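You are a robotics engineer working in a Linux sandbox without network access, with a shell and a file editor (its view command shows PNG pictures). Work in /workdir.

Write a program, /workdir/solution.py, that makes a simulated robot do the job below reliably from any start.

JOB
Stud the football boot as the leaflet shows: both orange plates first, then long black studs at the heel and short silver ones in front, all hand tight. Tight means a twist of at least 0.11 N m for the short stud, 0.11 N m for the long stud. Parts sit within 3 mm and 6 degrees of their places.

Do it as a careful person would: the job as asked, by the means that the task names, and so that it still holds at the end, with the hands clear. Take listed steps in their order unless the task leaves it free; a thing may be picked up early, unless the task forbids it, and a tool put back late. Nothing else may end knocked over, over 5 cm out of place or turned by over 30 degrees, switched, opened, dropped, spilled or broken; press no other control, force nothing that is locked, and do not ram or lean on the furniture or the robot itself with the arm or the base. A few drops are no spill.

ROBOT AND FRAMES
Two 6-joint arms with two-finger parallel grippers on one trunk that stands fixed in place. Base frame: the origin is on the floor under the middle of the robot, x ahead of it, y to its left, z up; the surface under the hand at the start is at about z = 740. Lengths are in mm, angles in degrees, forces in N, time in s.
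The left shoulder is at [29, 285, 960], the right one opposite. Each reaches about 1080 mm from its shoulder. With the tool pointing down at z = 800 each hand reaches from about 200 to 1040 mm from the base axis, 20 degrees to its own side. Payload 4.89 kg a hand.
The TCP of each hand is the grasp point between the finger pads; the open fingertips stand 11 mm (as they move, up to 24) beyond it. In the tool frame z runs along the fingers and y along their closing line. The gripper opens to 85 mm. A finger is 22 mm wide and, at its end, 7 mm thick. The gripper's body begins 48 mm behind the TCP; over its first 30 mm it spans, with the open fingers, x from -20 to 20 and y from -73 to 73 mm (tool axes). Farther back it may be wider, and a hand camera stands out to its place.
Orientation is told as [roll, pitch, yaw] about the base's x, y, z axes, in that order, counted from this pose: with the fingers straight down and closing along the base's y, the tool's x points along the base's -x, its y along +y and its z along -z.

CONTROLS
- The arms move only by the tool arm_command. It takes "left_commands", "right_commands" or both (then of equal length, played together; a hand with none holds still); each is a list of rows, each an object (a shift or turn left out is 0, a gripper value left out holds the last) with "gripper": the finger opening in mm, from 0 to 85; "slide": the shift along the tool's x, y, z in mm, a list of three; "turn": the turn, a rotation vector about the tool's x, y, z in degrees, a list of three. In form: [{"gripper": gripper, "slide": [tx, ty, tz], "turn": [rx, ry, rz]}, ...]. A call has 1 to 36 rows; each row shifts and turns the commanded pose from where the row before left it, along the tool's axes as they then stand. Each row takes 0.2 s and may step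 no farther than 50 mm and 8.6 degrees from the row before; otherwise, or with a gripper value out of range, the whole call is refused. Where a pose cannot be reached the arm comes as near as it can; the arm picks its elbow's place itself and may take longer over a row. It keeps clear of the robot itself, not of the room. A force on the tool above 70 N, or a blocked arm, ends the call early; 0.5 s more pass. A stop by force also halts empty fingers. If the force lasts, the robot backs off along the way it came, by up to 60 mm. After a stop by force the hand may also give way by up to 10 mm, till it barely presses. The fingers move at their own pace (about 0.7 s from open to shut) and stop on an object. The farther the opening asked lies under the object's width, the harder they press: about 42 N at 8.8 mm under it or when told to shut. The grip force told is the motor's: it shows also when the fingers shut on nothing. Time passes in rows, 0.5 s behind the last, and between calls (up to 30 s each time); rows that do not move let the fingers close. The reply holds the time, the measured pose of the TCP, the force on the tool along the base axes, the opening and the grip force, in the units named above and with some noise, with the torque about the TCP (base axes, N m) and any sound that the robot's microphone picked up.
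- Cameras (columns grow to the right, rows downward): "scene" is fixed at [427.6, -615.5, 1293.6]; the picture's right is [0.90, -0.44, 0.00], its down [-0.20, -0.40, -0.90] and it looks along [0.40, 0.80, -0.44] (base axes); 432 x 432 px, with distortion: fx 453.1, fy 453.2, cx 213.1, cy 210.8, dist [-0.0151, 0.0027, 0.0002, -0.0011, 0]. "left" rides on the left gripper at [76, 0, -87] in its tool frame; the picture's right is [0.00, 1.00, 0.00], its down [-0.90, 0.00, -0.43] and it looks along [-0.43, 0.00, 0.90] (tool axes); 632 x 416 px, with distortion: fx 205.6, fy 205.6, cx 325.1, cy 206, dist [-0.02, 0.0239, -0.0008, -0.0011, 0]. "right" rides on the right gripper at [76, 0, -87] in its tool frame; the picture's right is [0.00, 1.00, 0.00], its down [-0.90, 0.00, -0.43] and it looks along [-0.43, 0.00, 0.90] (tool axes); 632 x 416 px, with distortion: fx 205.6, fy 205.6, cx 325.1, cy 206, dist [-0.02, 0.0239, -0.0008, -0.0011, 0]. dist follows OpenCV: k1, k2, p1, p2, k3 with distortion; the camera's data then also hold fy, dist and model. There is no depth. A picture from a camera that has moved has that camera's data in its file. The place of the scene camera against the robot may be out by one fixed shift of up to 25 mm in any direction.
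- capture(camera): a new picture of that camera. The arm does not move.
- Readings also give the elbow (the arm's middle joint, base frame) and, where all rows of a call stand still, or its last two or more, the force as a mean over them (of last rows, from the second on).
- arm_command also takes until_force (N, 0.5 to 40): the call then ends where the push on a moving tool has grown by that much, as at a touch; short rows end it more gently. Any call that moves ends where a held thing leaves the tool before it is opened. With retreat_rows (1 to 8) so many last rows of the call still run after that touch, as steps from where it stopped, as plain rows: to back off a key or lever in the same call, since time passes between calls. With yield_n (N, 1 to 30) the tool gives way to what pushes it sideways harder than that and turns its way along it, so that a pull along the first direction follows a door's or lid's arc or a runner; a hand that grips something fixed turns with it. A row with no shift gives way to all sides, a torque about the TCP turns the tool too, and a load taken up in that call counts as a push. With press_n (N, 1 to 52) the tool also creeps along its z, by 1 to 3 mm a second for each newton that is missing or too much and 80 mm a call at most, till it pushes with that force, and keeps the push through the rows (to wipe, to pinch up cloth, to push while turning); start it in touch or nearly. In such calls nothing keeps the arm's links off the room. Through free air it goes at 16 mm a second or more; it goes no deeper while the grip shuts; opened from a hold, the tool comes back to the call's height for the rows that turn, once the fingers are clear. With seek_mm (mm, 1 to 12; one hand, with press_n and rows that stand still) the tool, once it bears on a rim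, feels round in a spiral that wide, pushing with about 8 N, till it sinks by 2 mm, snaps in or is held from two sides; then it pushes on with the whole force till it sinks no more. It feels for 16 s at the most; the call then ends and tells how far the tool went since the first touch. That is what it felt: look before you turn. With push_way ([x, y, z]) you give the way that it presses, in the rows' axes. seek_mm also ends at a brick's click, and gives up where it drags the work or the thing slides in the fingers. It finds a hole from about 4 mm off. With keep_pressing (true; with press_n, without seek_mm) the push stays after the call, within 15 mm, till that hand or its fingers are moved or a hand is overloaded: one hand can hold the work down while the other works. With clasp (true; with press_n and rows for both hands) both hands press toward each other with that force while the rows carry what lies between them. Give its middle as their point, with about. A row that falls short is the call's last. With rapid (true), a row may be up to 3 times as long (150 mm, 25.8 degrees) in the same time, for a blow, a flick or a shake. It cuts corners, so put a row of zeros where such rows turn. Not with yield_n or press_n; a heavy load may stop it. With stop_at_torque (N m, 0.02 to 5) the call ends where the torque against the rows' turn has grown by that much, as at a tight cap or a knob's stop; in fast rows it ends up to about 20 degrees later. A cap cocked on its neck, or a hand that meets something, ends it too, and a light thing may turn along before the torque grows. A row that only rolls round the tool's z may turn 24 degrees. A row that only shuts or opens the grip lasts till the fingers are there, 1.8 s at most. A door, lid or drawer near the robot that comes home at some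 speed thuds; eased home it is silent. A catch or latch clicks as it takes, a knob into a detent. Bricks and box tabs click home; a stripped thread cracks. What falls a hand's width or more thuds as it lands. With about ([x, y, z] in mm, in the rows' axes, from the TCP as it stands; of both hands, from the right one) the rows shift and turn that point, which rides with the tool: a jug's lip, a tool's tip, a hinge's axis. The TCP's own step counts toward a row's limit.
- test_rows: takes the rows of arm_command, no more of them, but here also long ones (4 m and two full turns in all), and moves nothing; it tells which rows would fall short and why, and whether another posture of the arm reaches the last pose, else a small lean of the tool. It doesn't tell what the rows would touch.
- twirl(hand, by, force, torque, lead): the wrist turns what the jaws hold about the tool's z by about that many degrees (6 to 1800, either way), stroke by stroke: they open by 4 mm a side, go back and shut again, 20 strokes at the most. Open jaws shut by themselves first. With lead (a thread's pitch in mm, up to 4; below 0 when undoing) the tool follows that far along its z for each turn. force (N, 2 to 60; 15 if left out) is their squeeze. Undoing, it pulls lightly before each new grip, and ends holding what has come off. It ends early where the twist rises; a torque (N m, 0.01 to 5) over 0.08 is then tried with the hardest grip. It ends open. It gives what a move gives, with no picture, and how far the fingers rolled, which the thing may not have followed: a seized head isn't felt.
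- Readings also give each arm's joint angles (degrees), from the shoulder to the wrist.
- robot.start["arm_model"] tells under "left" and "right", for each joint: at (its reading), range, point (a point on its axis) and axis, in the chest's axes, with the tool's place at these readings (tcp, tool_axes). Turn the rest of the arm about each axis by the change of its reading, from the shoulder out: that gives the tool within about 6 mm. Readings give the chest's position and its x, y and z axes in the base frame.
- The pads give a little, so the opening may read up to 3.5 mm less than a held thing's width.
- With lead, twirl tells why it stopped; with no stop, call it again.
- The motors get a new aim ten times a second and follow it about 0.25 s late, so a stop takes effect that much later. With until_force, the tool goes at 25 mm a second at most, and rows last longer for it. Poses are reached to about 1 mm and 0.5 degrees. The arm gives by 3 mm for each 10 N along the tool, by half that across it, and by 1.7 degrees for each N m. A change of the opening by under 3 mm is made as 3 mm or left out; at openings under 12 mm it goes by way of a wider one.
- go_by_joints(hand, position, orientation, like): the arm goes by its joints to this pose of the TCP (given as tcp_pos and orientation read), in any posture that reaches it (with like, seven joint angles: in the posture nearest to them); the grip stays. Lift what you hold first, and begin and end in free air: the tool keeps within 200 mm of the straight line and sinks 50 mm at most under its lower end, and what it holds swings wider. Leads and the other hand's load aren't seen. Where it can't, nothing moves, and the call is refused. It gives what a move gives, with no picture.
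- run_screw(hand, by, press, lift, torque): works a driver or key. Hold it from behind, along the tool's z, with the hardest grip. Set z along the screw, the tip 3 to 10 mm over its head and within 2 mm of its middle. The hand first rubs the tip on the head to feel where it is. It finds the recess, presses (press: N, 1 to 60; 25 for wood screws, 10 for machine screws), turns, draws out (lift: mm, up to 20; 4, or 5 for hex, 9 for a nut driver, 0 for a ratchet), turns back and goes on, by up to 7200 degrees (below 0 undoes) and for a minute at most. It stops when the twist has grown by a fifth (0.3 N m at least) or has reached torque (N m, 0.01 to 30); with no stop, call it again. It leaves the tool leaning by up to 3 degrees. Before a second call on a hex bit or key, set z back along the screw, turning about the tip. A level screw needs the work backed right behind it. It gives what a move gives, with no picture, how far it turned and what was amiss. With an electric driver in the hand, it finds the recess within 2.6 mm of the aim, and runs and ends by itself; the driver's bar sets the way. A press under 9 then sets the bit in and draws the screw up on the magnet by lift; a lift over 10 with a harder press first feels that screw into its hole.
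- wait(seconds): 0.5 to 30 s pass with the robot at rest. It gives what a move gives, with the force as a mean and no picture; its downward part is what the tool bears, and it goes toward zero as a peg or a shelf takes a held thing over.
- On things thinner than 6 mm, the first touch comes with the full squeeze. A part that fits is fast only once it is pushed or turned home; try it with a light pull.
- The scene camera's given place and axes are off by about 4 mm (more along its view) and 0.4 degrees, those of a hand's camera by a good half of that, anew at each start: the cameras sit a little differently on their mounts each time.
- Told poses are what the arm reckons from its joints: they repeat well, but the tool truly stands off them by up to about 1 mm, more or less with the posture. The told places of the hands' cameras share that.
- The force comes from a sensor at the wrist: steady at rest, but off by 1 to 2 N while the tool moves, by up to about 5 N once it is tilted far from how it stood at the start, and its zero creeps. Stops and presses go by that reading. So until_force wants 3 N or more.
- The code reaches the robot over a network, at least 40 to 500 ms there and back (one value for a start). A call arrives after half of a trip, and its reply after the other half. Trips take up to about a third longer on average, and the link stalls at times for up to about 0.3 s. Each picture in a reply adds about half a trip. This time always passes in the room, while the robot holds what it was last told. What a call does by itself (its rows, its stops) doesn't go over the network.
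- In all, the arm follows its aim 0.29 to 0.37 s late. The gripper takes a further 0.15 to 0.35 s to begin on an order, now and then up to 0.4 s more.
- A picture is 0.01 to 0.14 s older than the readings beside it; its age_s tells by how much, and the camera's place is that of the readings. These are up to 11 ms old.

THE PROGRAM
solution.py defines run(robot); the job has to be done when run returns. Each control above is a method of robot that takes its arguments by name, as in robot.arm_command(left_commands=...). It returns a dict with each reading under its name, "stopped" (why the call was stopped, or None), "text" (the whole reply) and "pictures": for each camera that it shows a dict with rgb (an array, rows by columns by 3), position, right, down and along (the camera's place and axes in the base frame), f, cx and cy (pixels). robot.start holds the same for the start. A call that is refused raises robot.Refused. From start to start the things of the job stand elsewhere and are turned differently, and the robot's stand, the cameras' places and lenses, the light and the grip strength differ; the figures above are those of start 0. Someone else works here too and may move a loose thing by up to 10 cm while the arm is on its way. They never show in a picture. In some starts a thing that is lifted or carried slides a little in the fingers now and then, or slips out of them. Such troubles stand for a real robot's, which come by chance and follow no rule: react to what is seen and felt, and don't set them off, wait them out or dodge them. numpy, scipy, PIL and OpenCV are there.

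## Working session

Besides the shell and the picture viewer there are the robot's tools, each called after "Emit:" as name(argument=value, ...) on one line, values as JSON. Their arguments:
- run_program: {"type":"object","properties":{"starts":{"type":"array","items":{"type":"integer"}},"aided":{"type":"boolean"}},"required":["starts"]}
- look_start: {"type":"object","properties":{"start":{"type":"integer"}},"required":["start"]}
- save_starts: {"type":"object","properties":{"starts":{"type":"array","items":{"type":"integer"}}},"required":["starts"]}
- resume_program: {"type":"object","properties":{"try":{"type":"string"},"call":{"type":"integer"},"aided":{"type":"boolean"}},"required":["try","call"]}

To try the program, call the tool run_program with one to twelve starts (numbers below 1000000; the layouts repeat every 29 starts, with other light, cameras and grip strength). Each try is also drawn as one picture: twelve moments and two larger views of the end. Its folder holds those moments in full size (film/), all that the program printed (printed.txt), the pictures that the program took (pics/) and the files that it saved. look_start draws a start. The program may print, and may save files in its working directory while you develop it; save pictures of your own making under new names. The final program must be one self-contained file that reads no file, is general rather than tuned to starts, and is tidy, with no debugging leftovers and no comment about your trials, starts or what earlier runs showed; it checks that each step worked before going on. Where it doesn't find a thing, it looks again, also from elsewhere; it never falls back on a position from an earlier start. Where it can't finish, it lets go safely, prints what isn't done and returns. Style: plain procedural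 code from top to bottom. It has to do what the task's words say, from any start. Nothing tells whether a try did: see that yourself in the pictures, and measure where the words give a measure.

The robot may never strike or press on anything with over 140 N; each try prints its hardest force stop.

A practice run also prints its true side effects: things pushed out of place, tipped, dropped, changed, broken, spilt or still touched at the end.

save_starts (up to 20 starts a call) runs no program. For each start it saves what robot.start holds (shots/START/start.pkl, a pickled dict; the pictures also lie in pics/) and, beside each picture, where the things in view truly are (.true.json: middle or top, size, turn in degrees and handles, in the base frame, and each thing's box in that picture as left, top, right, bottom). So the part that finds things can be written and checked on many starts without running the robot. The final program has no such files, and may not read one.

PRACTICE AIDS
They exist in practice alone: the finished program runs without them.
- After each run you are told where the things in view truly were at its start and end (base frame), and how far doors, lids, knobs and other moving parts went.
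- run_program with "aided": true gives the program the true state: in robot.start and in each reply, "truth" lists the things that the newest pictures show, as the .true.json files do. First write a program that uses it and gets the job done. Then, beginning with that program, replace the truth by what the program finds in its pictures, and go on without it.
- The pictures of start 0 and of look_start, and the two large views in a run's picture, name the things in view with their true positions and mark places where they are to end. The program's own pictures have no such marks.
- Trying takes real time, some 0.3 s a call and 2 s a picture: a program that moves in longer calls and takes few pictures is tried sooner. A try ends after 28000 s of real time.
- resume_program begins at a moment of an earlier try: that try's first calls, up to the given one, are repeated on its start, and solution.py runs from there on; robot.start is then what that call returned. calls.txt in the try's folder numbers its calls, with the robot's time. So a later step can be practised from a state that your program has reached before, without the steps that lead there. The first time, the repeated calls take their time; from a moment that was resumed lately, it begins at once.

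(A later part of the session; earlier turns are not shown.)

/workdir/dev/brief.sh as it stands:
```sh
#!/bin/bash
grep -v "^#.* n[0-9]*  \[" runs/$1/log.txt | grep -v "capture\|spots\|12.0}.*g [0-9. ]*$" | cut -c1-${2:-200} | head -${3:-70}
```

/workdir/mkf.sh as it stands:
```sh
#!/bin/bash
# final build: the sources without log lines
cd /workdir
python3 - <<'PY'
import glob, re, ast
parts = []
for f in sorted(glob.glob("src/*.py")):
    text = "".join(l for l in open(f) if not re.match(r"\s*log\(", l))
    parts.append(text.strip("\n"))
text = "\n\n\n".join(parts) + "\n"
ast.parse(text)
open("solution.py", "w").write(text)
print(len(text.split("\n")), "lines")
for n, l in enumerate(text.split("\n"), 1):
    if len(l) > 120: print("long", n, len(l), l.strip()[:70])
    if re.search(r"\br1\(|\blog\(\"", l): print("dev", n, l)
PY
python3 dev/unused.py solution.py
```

Emit:
resume_program(try="042_start179", call=424)

```text
start 179: the program ran to its end; ended at 1318 s after 147 calls; force stops 0; side effects: none; picture: runs/047_start179/film.png
truly, at the start (base frame, mm): forefoot plate middle [737.0, 297.0, 768.0], turned -67.0 degrees; heel plate middle [831.0, 338.0, 762.0], turned -67.0 degrees; short stud middle [722.0, -188.0, 765.0], turned -127.0 degrees; short stud middle [663.0, -268.0, 765.0], turned -127.0 degrees; short stud middle [896.0, -131.0, 750.0], turned -5.0 degrees; short stud middle [736.0, -260.0, 765.0], turned -127.0 degrees; long stud middle [692.0, -228.0, 768.0], turned -127.0 degrees; long stud middle [706.0, -300.0, 768.0], turned -127.0 degrees; stud holder middle [714.0, -244.0, 750.0], turned -127.0 degrees; plate rest middle [778.0, 315.0, 750.0], turned -67.0 degrees
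truly, at the end (base frame, mm): forefoot plate middle [836.0, -13.0, 898.0], turned -90.0 degrees; heel plate middle [839.0, 132.0, 893.0], turned -90.0 degrees; short stud middle [811.0, -41.0, 900.0], turned -167.0 degrees; short stud middle [812.0, -30.0, 749.0], turned -26.0 degrees; short stud middle [864.0, 17.0, 900.0], turned -161.0 degrees; long stud middle [692.0, -228.0, 768.0], turned -127.0 degrees; long stud middle [706.0, -300.0, 768.0], turned -127.0 degrees; stud holder middle [714.0, -244.0, 750.0], turned -127.0 degrees
The short stud for socket 6: neither hand can get at it.
dev limit
```

```bash
cd /workdir; dev/brief.sh 047_start179 200 120
```

```text
   stud short [813.6, -25.5, 750.0] [818.2, -27.3, 744.5, 21.0, 27.0] [(27, 37.3), (149, 35.1), (98, 34.4), (114, 32.9), (180, 32.9), (0, 29.8), (149, 21.9), (27, 20.8), (98, 19.1), (114, 18.6), (180,
TROUBLE The short stud for socket 6 neither hand can get at it
   stud short [765.5, 225.0, 768.0] [757.3, 252.4, 754.1, 138.0, 114.0] [(114, 15.8), (98, 15.0), (27, 14.7), (149, 13.8), (180, 11.9), (0, 10.5), (114, 6.7), (98, 6.1), (27, 3.7), (149, 2.8), (0, 1.5
   stud short [819.5, 114.0, 898.0] [819.5, 124.2, 897.9, 117.0, 114.0] [(114, 14.2), (98, 13.9), (149, 8.7), (0, 8.5), (27, 8.2), (180, 6.3)] 2
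   stud short [692.8, -320.9, 750.0] [703.1, -304.2, 778.6, 144.0, 149.0] [(114, 13.9), (98, 9.3), (27, 7.1), (149, 6.7), (0, 4.9), (180, 4.8), (149, 23.5), (27, 23.1), (98, 22.4), (114, 22.0), (0, 21
   stud short [675.5, -226.5, 768.0] [688.3, -231.0, 781.6, 309.0, 149.0] [(114, 9.3), (98, 9.0), (27, 5.8), (0, 5.0), (149, 4.4), (180, 3.7), (149, 22.8), (27, 21.5), (114, 21.1), (98, 20.8), (180, 1
   stud short [690.5, -315.0, 768.0] [704.4, -300.0, 764.4, 90.0, 149.0] [(149, 14.6), (114, 12.5), (98, 12.3), (27, 9.5), (180, 7.8), (0, 6.4), (114, 14.5), (27, 11.7), (98, 11.6), (149, 11.5), (0, 1
   stud short [753.5, 228.0, 768.0] [758.9, 255.2, 748.2, 123.0, 114.0] [(114, 22.5), (98, 20.1), (27, 17.2), (149, 16.7), (0, 15.2), (180, 14.4), (98, 14.0), (114, 12.2), (27, 10.8), (149, 9.9), (180
   stud short [676.3, 313.2, 750.0] [670.4, 308.8, 748.2, 207.0, 98.0] [(98, 14.0), (114, 13.8), (149, 11.4), (0, 10.3), (27, 10.0), (180, 8.5), (149, 7.7), (98, 6.8), (114, 5.7), (27, 5.3), (180, 3.7
   stud short [742.8, -162.3, 750.0] [732.2, -160.5, 755.8, 234.0, 98.0] [(98, 9.6), (114, 9.5), (149, 3.8), (0, 3.1), (27, 2.9), (180, 1.6), (98, 6.3), (114, 5.5), (27, 2.7), (0, 1.3), (149, 0.9), (1
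   stud short [711.5, 216.0, 768.0] [716.6, 232.4, 751.4, 105.0, 98.0] [(98, 17.0), (114, 15.2), (27, 14.7), (180, 13.4), (149, 13.1), (0, 12.3), (114, 11.3), (27, 9.8), (98, 9.5), (0, 9.4), (180, 7.5
   stud short [538.7, -92.3, 750.0] [530.5, -94.3, 743.6, 177.0, 98.0] [(98, 3.9), (114, 3.2), (27, -0.0), (0, -1.1), (149, -2.5), (180, -4.9), (98, -6.1), (27, -6.2), (114, -6.8), (149, -7.0), (0, -7
   stud short [711.5, -163.6, 750.0] [721.9, -166.2, 739.2, 342.0, 27.0] [(27, 9.8), (114, 9.7), (98, 9.6), (180, 9.1), (0, 9.1), (149, 8.9), (114, 6.6), (27, 6.3), (0, 5.8), (149, 5.6), (98, 3.7), (1
END
```

```bash
cd /workdir; cat src/50_search.py; cat /tmp/d3.py; ls runs/047_start179 | head -30
```

```text
# ---------------------------------------------------------------- searching

def look_from(hand, pose):
    travel(hand, [within_reach(hand, pose)], 85)
    return look(hand)


def note_boot(boot):
    normals = heading(boot[3] + WALLS[:, 0])
    STATE.update(boot=boot, wall_normals=normals, wall_distances=WALLS[:, 1] + normals @ boot[:3])


def find_boot():
    for hand, y, z in (("left", 200, 1080), ("right", -100, 1080), ("left", 380, 1060), ("right", 60, 1040),
                       ("left", 60, 1040), ("right", -300, 1060)):
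        boot = boot_in(look_from(hand, np.array([700, y, z, 0, 15.0])))
        if boot is not None:
            note_boot(boot)
            for hand in HANDS:
                measure_boot(hand)
            return True
    raise Missing("no picture shows the boot's sockets")


def measure_boot(hand):
    """Measure the boot as this hand sees it."""
    middle = on_boot([[-57, 0, 945]])[0]
    views = [look_from(hand, np.append(middle + 35 * heading(yaw), [yaw, 0]))
             for yaw in ahead_at(hand, middle) + np.array([135, 45, -45, -135])]
    boot, camera_shift, quality = fit_sockets(views, STATE["boot"])
    if quality < 0.2:
        raise Trouble("its sockets do not show from near by")
    note_boot(boot)
    STATE["boots"][hand] = boot
    STATE["mount"][hand][:2] += camera_shift


def overviews():
    """Pictures of the table from one lookout after another, the nearest to where the part was last seen first."""
    places, near = on_boot(at_height(LOOKOUTS, 1000)), STATE["last_seen"]
    choices = itertools.product(range(len(places)), (0, 150, -150))
    for index, turn in sorted(choices, key=lambda choice: distance(places[choice[0]], near) + abs(choice[1])):
        hand = "left" if LOOKOUTS[index, 0] < -100 else "right"
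        STATE["overview"] = look_from(hand, np.append(places[index], [ahead_at(hand, places[index]) + turn, 0]))
        yield STATE["overview"]


def find_plate(name):
    """A plate's pose, wherever it lies."""
    for view in overviews():
        for rough in plate_spots(view, name):
            pose, quality = locate_plate(view, name, rough, 9)
            if quality > 0.12 and TABLE <= pose[2] < MOUTH + 15:
                STATE["last_seen"] = pose[:3]
                return pose * [1, 1, 1, 1, 0]
    raise Missing("no picture shows the %s plate" % name)


def in_sight(eye, point, cloud):
    ray = unit(eye - point)
    depth = (cloud - point) @ ray
    aside = np.linalg.norm(cloud - point - depth[:, None] * ray, axis=1)
    return not ((depth > 12) & (depth < np.linalg.norm(eye - point)) & (aside < np.minimum(depth / 3, 14))).any()


def close_views(hand, point, cloud):
    """Two pictures of a point from near by and from directions well apart."""
    views, ahead = [], ahead_at(hand, point)
    for back, lean, turn in itertools.product((60, 95, 150, 240), (0, -15, 15, 30, -35),
                                              (0, 60, -60, 105, -105, 150, -150)):
        pose = holding(point, ahead + turn, lean, np.array([0, 0, back]))
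        eye = pose[:3] + axes_of(pose) @ STATE["mount"][hand]
        apart = all(unit(eye - point) @ unit(view["position"] - point) < 0.85 for view in views)
        way = apart and in_sight(eye, point, cloud) and way_in(hand, pose, 50, cloud)
        if way:
            STATE["failed"][hand].append(pose)
            travel(hand, way + [pose], 50)
            STATE["failed"][hand].pop()
            views.append(look(hand))
        if len(views) == 2:
            break
    return views


def rest_height(kind, tilt):
    """How high the middle of a resting stud's flange is above the ground."""
    length, tilt = STUD_LENGTH[kind], np.radians(tilt)
    profile = np.array([[-THREAD_LENGTH, 2.5], [0.2, 9.8], [9.5, 8.7], [length - 0.9, 6.5], [length, 5.0]])
    return (profile @ [-np.cos(tilt), np.sin(tilt)]).max()


def surroundings(views, place):
    """Points on everything near a place that a hand could run into."""
    boards = np.append(place[:2], BOARD) + lattice(110, 2.0)
    wood = cv2.morphologyEx(is_wood(views, boards).reshape(111, 111).astype(np.uint8), cv2.MORPH_OPEN, np.ones((3, 3)))
    wood = cv2.dilate(wood, cv2.getStructuringElement(cv2.MORPH_ELLIPSE, (5, 5)))
    inner = cv2.erode(wood, np.ones((3, 3)))
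    inner[::3, ::3] = 0
    studs = [stud_cloud(middle - 8 * UP) for middle in STATE["studs"] if distance(middle, place) > 16]
    return np.vstack([fixed_cloud(), boards[(wood > inner).ravel()], *studs])


def inspect_stud(overview, kind, middle):
    """From close views: the stud's pose, the height of the ground under it and what surrounds it."""
    STATE["studs"] = [other for other in STATE["studs"] if distance(other, middle) > 10]
    views = close_views(overview["hand"], middle, surroundings([overview], middle))
    if not views:
        return None
    heights = (SOLE + 12,) if middle[2] > SOLE else (TABLE + 11, BOARD + 9)
    fits = [fit for z in heights for fit in fit_stud(views, kind, on_level(overview, project(overview, middle), z)[0],
                                                     RESTING_TILTS[kind], 9, 7.5)]
    score, stud = max(fits, key=lambda fit: fit[0])
    log("   stud", kind, r1(middle), r1(stud), [(int(p[4]), round(float(s), 1)) for s, p in fits], len(views))
    if score < 24 or stud_kind(views, stud_middle(kind, stud)) != kind:
        return None
    if any(np.linalg.norm(stud[:3] - socket_of(overview["hand"], number)) < 10 for number in STATE["turned"]):
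        return None
    height = rest_height(kind, stud[4])
    rests = [(ground, ground + height) for ground in (TABLE, STAND, BOARD, SOLE, MOUTH)]
    if stud[4] == STANDING:
        rests = [(BOARD, BOARD)] + [rest for rest in rests if abs(rest[1] - BOARD) > 5 or stud[2] < BOARD - 3]
    ground, z = min(rests, key=lambda rest: abs(rest[1] - stud[2]))
    if abs(z - stud[2]) > 4 and stud[2] > TABLE + height:
        ground, z = stud[2] - height, stud[2]
    middle = stud_middle(kind, shifted(stud, (z - stud[2]) * UP))
    stud = fit_stud(views, kind, middle, stud[4:], 4.5, 0, stud[3] + np.arange(-10, 11, 10))[0][1]
    return stud, ground, surroundings(views + [overview], stud)


def find_stud(kind):
    """The first loose stud of this kind that close views confirm."""
    for view in overviews():
        spots = stud_spots(view, SOLE) + stud_spots(view, BOARD)
        log("   spots", [(round(float(s)), k[0], r1(m, 0)) for s, k, m in spots])
        for _, seen_kind, middle in spots:
            if seen_kind == kind and all(np.linalg.norm(middle - place) > 12 for place in STATE["no_stud"]):
                STATE["studs"] = [other for score, _, other in spots if score > 27]
                found = inspect_stud(view, kind, middle)
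                if found:
                    return found
                STATE["no_stud"].append(middle)
    STATE["no_stud"] = []
    raise Missing("no picture shows a loose %s stud" % kind)
__name__='x'
exec(open('/workdir/dev/map.py').read())
import time
class Found(Exception): pass
def travel(*a): raise Found()
log=print
for bx,by,p in ((836,-12.5,(816,-27.5)),(836,-12.5,(883,-17)),(836,199.5,(985,115)),(836,199.5,(1000,125))):
    setup(bx,by); cloud=fixed_cloud(); t=time.time()
    p=np.array([*p,750.])
    print(p, handiness(p,cloud), r1(raking_shifts(p,TABLE,cloud),0))
    try: rake_out(p,TABLE,cloud)
    except Found: pass
    except Trouble as e: print(e)
    print(time.time()-t)
calls.txt
film
film.png
log.txt
pics
printed.txt
solution.py
v_002.pkl
v_002.png
v_005.pkl
v_005.png
v_008.pkl
v_008.png
v_013.pkl
v_013.png
v_016.pkl
v_016.png
v_021.pkl
v_021.png
v_026.pkl
v_026.png
v_030.pkl
v_030.png
v_034.pkl
v_034.png
v_037.pkl
v_037.png
v_041.pkl
v_041.png
v_044.pkl
```

```bash
cd /workdir; cat dev/log.py; head -40 runs/047_start179/log.txt | cut -c1-220
```

```text
# ---- dev logging
import pickle, time
np.set_printoptions(precision=1, suppress=True, linewidth=200)
LOG = open("log.txt", "w")
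def log(*a):
    print(*a, file=LOG); LOG.flush()
def r1(v, n=1): return np.round(np.array(v, float), n).tolist()
LIMIT = 4000
class Enough(Exception): pass
class Logged:
    def __init__(self, robot):
        self.robot, self.start, self.Refused, self.n = robot, robot.start, robot.Refused, 0
    def capture(self, camera):
        r = self.robot.capture(camera=camera); self.n += 1
        self.truth = r.get("truth", [])
        rec = {"picture": r["pictures"][camera], "hand": camera, "truth": self.truth,
               "reply": {k: v for k, v in STATE["reply"].items() if k not in ("pictures", "text", "truth")},
               "now": {k: v for k, v in r.items() if k not in ("pictures", "text", "truth")},
               "state": {k: v for k, v in STATE.items() if k not in ("robot", "reply")}}
        pickle.dump(rec, open("v_%03d.pkl" % self.n, "wb"))
        cv2.imwrite("v_%03d.png" % self.n, rec["picture"]["rgb"][..., ::-1])
        log("#%d capture" % self.n, camera)
        hold = STATE.get("hold")
        if hold and self.truth:
            p = held_pose(hold)
            for t in self.truth:
                if hold["name"].split()[0] in t["name"] and np.linalg.norm(np.array(t["centre"]) - p[:3]) < 30:
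                    up = {"short": 5.5, "long": 8, "heel": 2.5, "forefoot": 8}[hold["name"].split()[0]]
                    log("   truth-held", r1(t["centre"] - p[:3] - up * upright(*p[3:])), t.get("yaw"), t.get("tilt"), "expected lean", r1(p[4]))
        return r
    def __getattr__(self, name):
        def call(**kw):
            if STATE["reply"]["t"] > LIMIT: raise Enough()
            r = getattr(self.robot, name)(**kw); self.n += 1
            for h in HANDS:
                if h + "_commands" in kw or kw.get("hand") == h:
                    log("#%d t%.1f %s n%d" % (self.n, r["t"], h[0], len(kw.get(h + "_commands", []))),
                        {k: v for k, v in kw.items() if "commands" not in k} or "", r1(r[h + "_tcp_pos"]), r1(r[h + "_orientation"]),
                        "F", r1(r[h + "_ft_force"]), "T", r1(r[h + "_ft_torque"], 3), "g", r[h + "_finger_gap"], r[h + "_grasp_force"],
                        ("STOP " + r["stopped"][:150]) if r["stopped"] else "")
            for l in r["text"].split("\n"):
                if any(w in l.lower() for w in ("sound", "heard", "click", "thud", "crack", "seek", "sank", "short")): log("    >>", l[:260])
            return r
        return call
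#1 t911.4 l n1  [420.0, 545.4, 1151.8] [0.3, -0.2, 0.2] F [0.2, 0.3, 0.5] T [-0.05, 0.05, -0.01] g 84.7 0.1 
#2 capture left
#3 t915.6 r n16  [421.0, -546.8, 1150.4] [-0.3, -0.1, 0.2] F [-0.6, 0.1, 0.1] T [0.02, -0.05, 0.0] g 85.3 0.1 
#4 t916.7 r n1  [421.0, -546.8, 1150.9] [-0.4, 0.0, 0.2] F [-0.1, 0.0, 0.2] T [0.01, 0.0, 0.02] g 85.3 0.0 
#5 capture right
#6 t920.9 r n16  [775.5, -182.7, 1000.3] [0.0, 0.1, 8.0] F [-0.4, -0.3, 0.1] T [0.05, -0.06, 0.01] g 85.3 0.1 
#7 t922.1 r n2  [775.7, -182.6, 1000.1] [0.1, 0.1, 8.0] F [-0.6, -0.3, 0.0] T [0.03, -0.08, 0.02] g 85.3 0.2 
#8 capture right
   spots [(45, 'l', [693.0, -228.0, 768.0]), (40, 'l', [707.0, -299.0, 768.0]), (36, 's', [814.0, -26.0, 750.0]), (31, 'l', [804.0, -14.0, 750.0]), (28, 'l', [753.0, 234.0, 768.0]), (23, 's', [765.0, 225.0, 768.0])]
#9 t925.9 r n7  [747.6, -47.6, 964.9] [-0.5, -29.9, 19.0] F [0.3, -0.4, -1.0] T [0.1, -0.06, 0.08] g 85.3 0.1 
#10 t927.4 r n1  [747.6, -47.5, 964.9] [-0.5, -29.9, 19.0] F [0.1, -0.5, -1.3] T [0.12, -0.1, 0.06] g 50.5 0.0 
#11 t929.6 r n7  [759.9, -44.1, 847.4] [-0.5, -29.9, 19.0] F [0.2, -0.3, -0.8] T [0.08, -0.01, 0.07] g 50.5 0.0 
#12 t932.7 r n4 {'until_force': 12.0} [784.9, -35.9, 801.8] [-0.5, -30.0, 19.0] F [-0.1, -0.4, -1.0] T [0.09, -0.09, 0.05] g 50.5 0.1 
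#13 capture right
#14 t937.2 r n18  [787.2, -156.9, 982.6] [0.1, -29.9, 78.6] F [-0.6, -0.2, -0.7] T [0.07, -0.04, -0.02] g 50.5 0.1 
#15 t939.2 r n6  [789.6, -143.7, 957.5] [0.1, -29.9, 78.6] F [-0.9, -0.5, -0.1] T [0.1, -0.09, -0.03] g 50.5 0.0 
#16 capture right
   stud short [813.6, -25.5, 750.0] [818.2, -27.3, 744.5, 21.0, 27.0] [(27, 37.3), (149, 35.1), (98, 34.4), (114, 32.9), (180, 32.9), (0, 29.8), (149, 21.9), (27, 20.8), (98, 19.1), (114, 18.6), (180, 15.9), (0, 15.8)] 2
TROUBLE The short stud for socket 6 neither hand can get at it
#17 t971.4 r n6  [786.6, -156.9, 982.4] [0.1, -29.9, 78.6] F [-0.6, -0.4, -0.6] T [0.11, -0.06, -0.04] g 50.5 0.1 
#18 t974.8 r n12  [775.6, -183.3, 1000.7] [-0.3, 0.1, 8.5] F [-0.2, -0.2, 0.3] T [0.04, -0.01, 0.01] g 50.5 0.0 
#19 t976.4 r n1  [775.6, -183.2, 1000.6] [-0.3, 0.1, 8.5] F [-0.4, -0.1, 0.5] T [0.03, -0.04, 0.0] g 85.3 0.0 
#20 t977.5 r n2  [775.6, -183.3, 1000.6] [-0.3, 0.1, 8.5] F [-0.4, 0.1, 0.3] T [0.0, -0.04, 0.0] g 85.3 0.0 
#21 capture right
   spots [(45, 'l', [693.0, -228.0, 768.0]), (42, 'l', [707.0, -299.0, 768.0]), (35, 's', [812.0, -26.0, 750.0]), (31, 'l', [802.0, -14.0, 750.0]), (29, 'l', [752.0, 233.0, 768.0]), (25, 's', [765.0, 225.0, 768.0])]
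#22 t984.8 r n25  [739.2, 221.6, 963.3] [0.3, 15.0, -175.5] F [-0.2, -0.4, -0.5] T [0.08, -0.03, 0.05] g 85.3 0.0 
#23 t986.4 r n1  [739.3, 221.6, 964.2] [0.3, 15.0, -175.6] F [0.0, -0.5, -0.3] T [0.09, -0.01, 0.04] g 50.5 0.1 
#24 t988.7 r n8  [742.7, 223.3, 853.0] [-0.1, 15.3, -175.2] F [-0.2, -0.3, 0.0] T [0.05, -0.02, 0.03] g 50.5 0.0 
#25 t990.8 r n3 {'until_force': 12.0} [749.6, 223.9, 825.5] [-0.1, 15.3, -175.2] F [0.1, -0.3, 0.3] T [0.02, 0.05, 0.04] g 50.5 0.1 
#26 capture right
#27 t997.8 r n30  [729.3, 200.0, 965.3] [0.2, -30.2, 34.4] F [-0.1, -0.4, -1.0] T [0.12, -0.08, 0.04] g 50.5 0.0 
#28 t1000.1 r n8  [729.5, 200.4, 844.2] [0.2, -30.2, 34.4] F [0.0, -0.4, -0.7] T [0.11, -0.06, 0.06] g 50.5 0.2 
#29 t1002.2 r n3 {'until_force': 12.0} [740.8, 208.4, 819.7] [0.2, -30.2, 34.4] F [-0.3, -0.4, -1.0] T [0.09, -0.11, 0.03] g 50.5 0.0 
#30 capture right
   stud short [765.5, 225.0, 768.0] [757.3, 252.4, 754.1, 138.0, 114.0] [(114, 15.8), (98, 15.0), (27, 14.7), (149, 13.8), (180, 11.9), (0, 10.5), (114, 6.7), (98, 6.1), (27, 3.7), (149, 2.8), (0, 1.5), (180, 0.8)] 2
#31 t1009.7 r n22  [898.8, -212.3, 998.9] [0.3, 0.0, 5.4] F [-0.4, -0.4, 0.3] T [0.06, -0.03, -0.01] g 50.5 0.0 
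#32 t1011.3 r n1  [898.9, -212.1, 998.5] [0.3, 0.1, 5.4] F [-0.2, -0.2, -0.2] T [0.03, 0.0, 0.0] g 85.3 0.1 
#33 t1012.5 r n2  [895.5, -212.1, 999.7] [0.0, -0.4, 4.9] F [-0.2, -0.2, -0.2] T [0.05, 0.0, 0.01] g 85.3 0.1 
#34 capture right
   spots []
```

```bash
cd /workdir; cat runs/042_start186/printed.txt | head -20; for d in 043 044 045 046; do f=$(ls -d runs/${d}_*); echo $f; grep -a "mkh\|done=" $f/solution.py | tail -1 | cut -c1-200; grep -a "plan\|rake\|TROUBLE\|   stud" $f/log.txt | cut -c1-170 | head -8; done
```

```text
The short stud in socket 3 bears 0.23 N m.
The short stud in socket 4 bears 0.23 N m.
The short stud in socket 5 bears 0.24 N m.
The short stud for socket 6: neither hand can get at it.
The short stud for socket 6: no picture shows a loose short stud.
The short stud for socket 6: the fingers missed it.
The short stud for socket 6: neither hand can get at it.
The short stud for socket 6: no picture shows a loose short stud.
The short stud for socket 6: stopped in row 3 (left hand): the held thing left the tool; the commanded pose is now the measured one.
The short stud for socket 6: neither hand can get at it.
The short stud for socket 6: no picture shows a loose short stud.
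The long stud in socket 1 bears 0.21 N m.
The long stud in socket 2 bears 0.21 N m.
Not done: the short stud in socket 6.
runs/043_start179
                 way_out={hand: [] for hand in HANDS}, done=['forefoot','heel',2,3,4], turned={}, studs=[], no_stud=[], failed={hand: [] for hand in HANDS},
   stud short [813.6, -25.6, 750.0] [818.8, -26.8, 743.6, 18.0, 27.0] [(27, 39.1), (149, 33.9), (98, 33.4), (114, 31.1), (180, 29.9), (0, 27.7), (114, 21.5), (98, 19.6), 
TROUBLE The short stud for socket 6 neither hand can get at it
   stud short [693.5, -310.5, 768.0] [704.4, -300.9, 766.6, 0.0, 0.0] [(114, 12.5), (98, 11.7), (27, 9.7), (149, 8.7), (180, 7.7), (0, 6.9), (0, 29.6), (180, 27.1), (114,
   stud short [819.5, 114.1, 898.0] [818.9, 125.0, 899.1, 102.0, 98.0] [(98, 15.1), (114, 12.7), (27, 10.6), (0, 10.0), (149, 9.2), (180, 7.7)] 2
   stud short [691.1, -319.3, 750.0] [706.2, -303.0, 765.6, 0.0, 0.0] [(114, 13.7), (149, 6.7), (98, 6.5), (180, 5.6), (27, 5.5), (0, 4.7), (0, 26.4), (27, 25.9), (114, 2
   stud short [675.4, -225.0, 768.0] [687.9, -230.9, 783.1, 321.0, 149.0] [(98, 9.4), (114, 9.2), (27, 7.4), (149, 5.4), (0, 5.3), (180, 4.5), (149, 23.3), (27, 23.1), (1
   stud short [816.5, -27.0, 898.0] [810.6, -39.8, 894.8, 0.0, 0.0] [(0, 43.5), (149, 39.1), (114, 35.6), (27, 34.9), (180, 34.4), (98, 32.6)] 2
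   stud short [792.5, 142.5, 898.0] [806.2, 133.6, 912.4, 9.0, 98.0] [(98, 10.5), (114, 8.2), (27, 5.6), (149, 5.6), (180, 2.2), (0, 2.0)] 2
runs/044_start179
                 way_out={hand: [] for hand in HANDS}, done=['forefoot','heel',2,3,4], turned={}, studs=[], no_stud=[], failed={hand: [] for hand in HANDS},
   stud short [813.5, -25.5, 750.0] [817.6, -27.5, 745.1, 21.0, 27.0] [(27, 36.7), (149, 35.1), (98, 31.9), (180, 31.3), (114, 29.8), (0, 29.6), (149, 22.1), (27, 19.6), 
   rake right [747.3, -29.7, 756.9, -90.0, -60.0] [31.8, -31.8, 0.0] 85.0 -8
   stud short [816.7, -28.7, 750.0] [820.1, -27.4, 744.6, 63.0, 27.0] [(27, 38.8), (180, 36.3), (149, 35.5), (114, 33.8), (98, 31.6), (0, 28.8), (149, 25.1), (27, 23.9), 
   rake right [750.4, -31.7, 768.4, -90.0, -60.0] [31.8, -31.8, 0.0] 85.0 3.5
   stud short [767.0, 234.0, 768.0] [759.2, 255.6, 746.7, 123.0, 114.0] [(114, 19.1), (149, 16.2), (98, 15.4), (27, 14.7), (0, 13.2), (180, 12.7), (98, 13.4), (114, 13.2)
   stud short [816.8, -28.7, 750.0] [820.5, -28.1, 745.2, 54.0, 27.0] [(27, 38.2), (180, 33.9), (98, 33.8), (149, 33.2), (114, 32.6), (0, 27.4), (27, 27.4), (149, 25.4), 
   plan 211.2 False left [804.0, -43.9, 763.3, -136.8, -60.0] [820.8, -28.1, 744.7, -136.8, -26.9] [-4.6, 0.0, 29.3] 0.0
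   stud short [657.2, 46.9, 750.0] [656.0, 44.8, 745.2, 216.0, 27.0] [(27, 37.6), (149, 36.0), (0, 32.4), (180, 31.4), (114, 30.3), (98, 29.6), (27, 20.1), (0, 14.9), (98
runs/045_start186
                 way_out={hand: [] for hand in HANDS}, done=['forefoot','heel',2,3,4], turned={}, studs=[], no_stud=[], failed={hand: [] for hand in HANDS},
   stud short [992.4, 113.1, 750.0] [987.0, 121.0, 751.7, 123.0, 98.0] [(98, 37.9), (114, 37.0), (27, 35.7), (149, 33.5), (180, 32.3), (0, 29.2), (98, 25.9), (149, 23.7),
   plan 299.1 False left [979.1, 124.6, 767.7, 150.0, -12.0] [986.9, 120.1, 750.0, 150.0, 99.0] [5.1, -0.0, 19.2] 0.0
   stud short [648.3, 259.0, 750.0] [654.8, 257.6, 751.1, 342.0, 114.0] [(114, 35.9), (149, 31.4), (98, 29.9), (27, 29.4), (0, 23.6), (180, 23.4), (98, 12.7), (27, 11.4),
   plan 178.8 False right [640.1, 262.1, 767.3, -18.0, 40.0] [654.8, 257.3, 751.8, -18.0, 114.0] [-1.9, 0.0, 21.8] 0.0
TROUBLE The short stud for socket 6 stopped in row 32 (right hand): the held thing left the tool; the commanded pose is now the measured one
   stud short [661.0, 187.7, 750.0] [660.2, 187.2, 755.2, 300.0, 149.0] [(149, 44.1), (0, 36.7), (27, 36.3), (180, 34.9), (98, 30.1), (114, 29.5), (27, 29.7), (0, 26.0), 
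   plan 245.7 False right [654.6, 196.9, 770.0, 120.0, -32.0] [660.2, 187.2, 755.4, 120.0, -149.0] [1.8, -0.0, 18.3] 0.0
   stud short [648.3, 257.5, 750.0] [654.8, 253.7, 751.1, 315.0, 98.0] [(98, 35.3), (114, 31.2), (149, 29.9), (27, 28.4), (180, 27.7), (0, 25.9), (98, 14.0), (27, 13.9), 
runs/046_start179
                 way_out={hand: [] for hand in HANDS}, done=['forefoot','heel',2,3,4], turned={}, studs=[], no_stud=[], failed={hand: [] for hand in HANDS},
   stud short [813.6, -25.5, 750.0] [818.5, -27.6, 744.6, 15.0, 27.0] [(27, 38.1), (149, 36.2), (98, 32.8), (180, 31.6), (114, 30.9), (0, 30.6), (149, 20.1), (27, 19.3), 
TROUBLE The short stud for socket 6 neither hand can get at it
   stud short [765.5, 224.9, 768.0] [755.9, 250.0, 755.5, 138.0, 114.0] [(114, 15.5), (27, 15.0), (98, 14.8), (149, 14.5), (180, 12.6), (0, 10.9), (114, 8.2), (98, 6.2), 
   stud short [819.5, 113.9, 898.0] [818.8, 124.7, 898.1, 102.0, 98.0] [(98, 15.3), (114, 11.7), (149, 10.0), (27, 8.3), (0, 7.5), (180, 7.1)] 2
   stud short [692.7, -320.8, 750.0] [706.2, -301.0, 765.1, 90.0, 27.0] [(114, 13.9), (98, 7.4), (149, 6.7), (27, 5.4), (180, 5.4), (0, 5.2), (27, 25.3), (149, 24.1), (11
   stud short [816.5, -27.0, 898.0] [810.6, -40.1, 895.3, 0.0, 0.0] [(0, 43.1), (149, 40.7), (27, 35.0), (180, 34.6), (114, 34.5), (98, 33.8)] 2
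   stud short [690.5, -315.0, 768.0] [705.9, -300.7, 762.1, 48.0, 149.0] [(149, 15.3), (114, 14.0), (98, 12.1), (27, 7.6), (180, 7.5), (0, 7.0), (114, 12.8), (98, 11.6), 
   stud short [780.5, 81.0, 898.0] [771.6, 75.8, 887.3, 300.0, 27.0] [(27, 3.8), (114, 3.2), (149, 0.4), (98, 0.3), (0, 0.1), (180, -3.0)] 2
```

```bash
cd /workdir; ./mkh.sh 836 199.5 "['forefoot','heel',2,3,4]" 6 230; cat >> solution.py <<'P'
_plan_stud = plan_stud
_count = [0]
def plan_stud(*a):
    _count[0] += 1
    return None if _count[0] <= 4 else _plan_stud(*a)
P
```

```text
(no output)
```

Emit:
resume_program(try="042_start186", call=338)

```text
start 186: the program ran to its end; ended at 1108 s after 71 calls; force stops 0; side effects: none; picture: runs/048_start186/film.png
truly, at the start (base frame, mm): forefoot plate middle [744.0, 488.0, 768.0], turned -89.0 degrees; heel plate middle [846.0, 491.0, 762.0], turned -89.0 degrees; short stud middle [853.0, -13.0, 765.0], turned -76.0 degrees; short stud middle [877.0, -110.0, 765.0], turned -76.0 degrees; short stud middle [907.0, 106.0, 750.0], turned 16.0 degrees; short stud middle [917.0, -48.0, 765.0], turned -76.0 degrees; long stud middle [865.0, -61.0, 768.0], turned -76.0 degrees; long stud middle [929.0, -97.0, 768.0], turned -76.0 degrees
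truly, at the end (base frame, mm): forefoot plate middle [836.0, 199.0, 898.0], turned -90.0 degrees; heel plate middle [838.0, 344.0, 893.0], turned -90.0 degrees; short stud middle [864.0, 229.0, 900.0], turned -116.0 degrees; short stud middle [810.0, 229.0, 900.0], turned -107.0 degrees; short stud middle [645.0, 262.0, 749.0], turned 98.0 degrees; short stud middle [811.0, 171.0, 900.0], turned -113.0 degrees; long stud middle [865.0, -61.0, 768.0], turned -76.0 degrees; long stud middle [929.0, -97.0, 768.0], turned -76.0 degrees; plate rest middle [788.0, 490.0, 750.0], turned -89.0 degrees
dev limit
```

```bash
cd /workdir; dev/brief.sh 048_start186 200 120
```

```text
   stud short [992.4, 113.1, 750.0] [987.0, 120.5, 750.7, 123.0, 98.0] [(98, 37.7), (27, 35.8), (114, 34.3), (149, 33.7), (180, 31.1), (0, 30.3), (98, 25.4), (149, 23.2), (27, 22.1), (114, 21.1), (0, 
   rake left [979.7, 110.9, 778.0, 142.5, -15.0] [-17.2, -41.6, 0.0] 40.0 3.5
#22 t941.2 l n15 {'until_force': 4.0} [979.6, 110.8, 777.5] [0.1, 15.1, 142.5] F [0.5, 0.5, 0.6] T [-0.07, 0.11, -0.03] g 40.4 0.0 
#23 t945.5 l n23 {'until_force': 8.0} [970.5, 86.1, 783.7] [-0.6, 15.3, 142.5] F [0.6, 0.7, 1.4] T [-0.01, 0.11, -0.03] g 40.8 0.3 STOP stopped in row 16 (left hand): the force on the tool changed by 
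   stud short [986.2, 98.2, 750.0] [978.9, 105.1, 751.1, 135.0, 114.0] [(114, 43.9), (98, 38.8), (149, 36.3), (27, 33.5), (180, 31.6), (0, 30.3), (0, 22.2), (149, 21.5), (114, 19.8), (27, 19.6), (98, 
   rake right [973.2, 100.2, 764.8, -127.5, -50.0] [-41.6, 17.2, 0.0] 40.0 -8
#41 t1013.7 r n14 {'until_force': 4.0} [971.5, 100.9, 765.4] [-0.1, 49.9, -127.4] F [1.8, -2.6, 1.7] T [0.05, 0.3, 0.33] g 40.0 0.0 
#42 t1019.4 r n23 {'until_force': 8.0} [930.5, 117.9, 765.6] [0.0, 49.9, -127.4] F [2.0, -2.6, 1.7] T [0.07, 0.32, 0.33] g 40.4 0.0 
   stud short [949.6, 123.7, 750.0] [944.6, 126.8, 750.9, 150.0, 114.0] [(114, 39.6), (98, 37.4), (0, 37.2), (149, 37.0), (27, 37.0), (180, 33.8), (98, 34.8), (149, 34.7), (27, 33.4), (114, 31.5), (18
   plan 297.0 False left [948.4, 122.1, 771.0, 124.9, -8.0] [944.9, 127.0, 751.9, 124.9, 116.2] [-8.7, 0.0, 18.1] 0.0
   refit short [-2.0, 0.5, 0.0, 0.0, 0.0] 25.4 False
#58 t1067.9 l n9 {'until_force': 4.0} [946.6, 121.8, 770.8] [0.0, 7.8, 124.6] F [0.7, 0.2, 0.3] T [-0.03, 0.13, -0.01] g 31.6 0.0 
#64 t1088.3 l n13 {'until_force': 4.0} [656.2, 255.7, 770.9] [-0.3, 26.0, -3.3] F [0.1, 1.2, 2.1] T [-0.16, -0.03, 0.1] g 19.2 31.8 STOP stopped in row 11 (left hand): the force on the tool changed by
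END
```

```bash
cd /workdir; ./mkf.sh; cp solution.py /tmp/final_b.py; python3 -m pyflakes solution.py 2>/dev/null; grep -n "open(\|pickle\|truth" solution.py
```

```text
1716 lines
unused top: []
```

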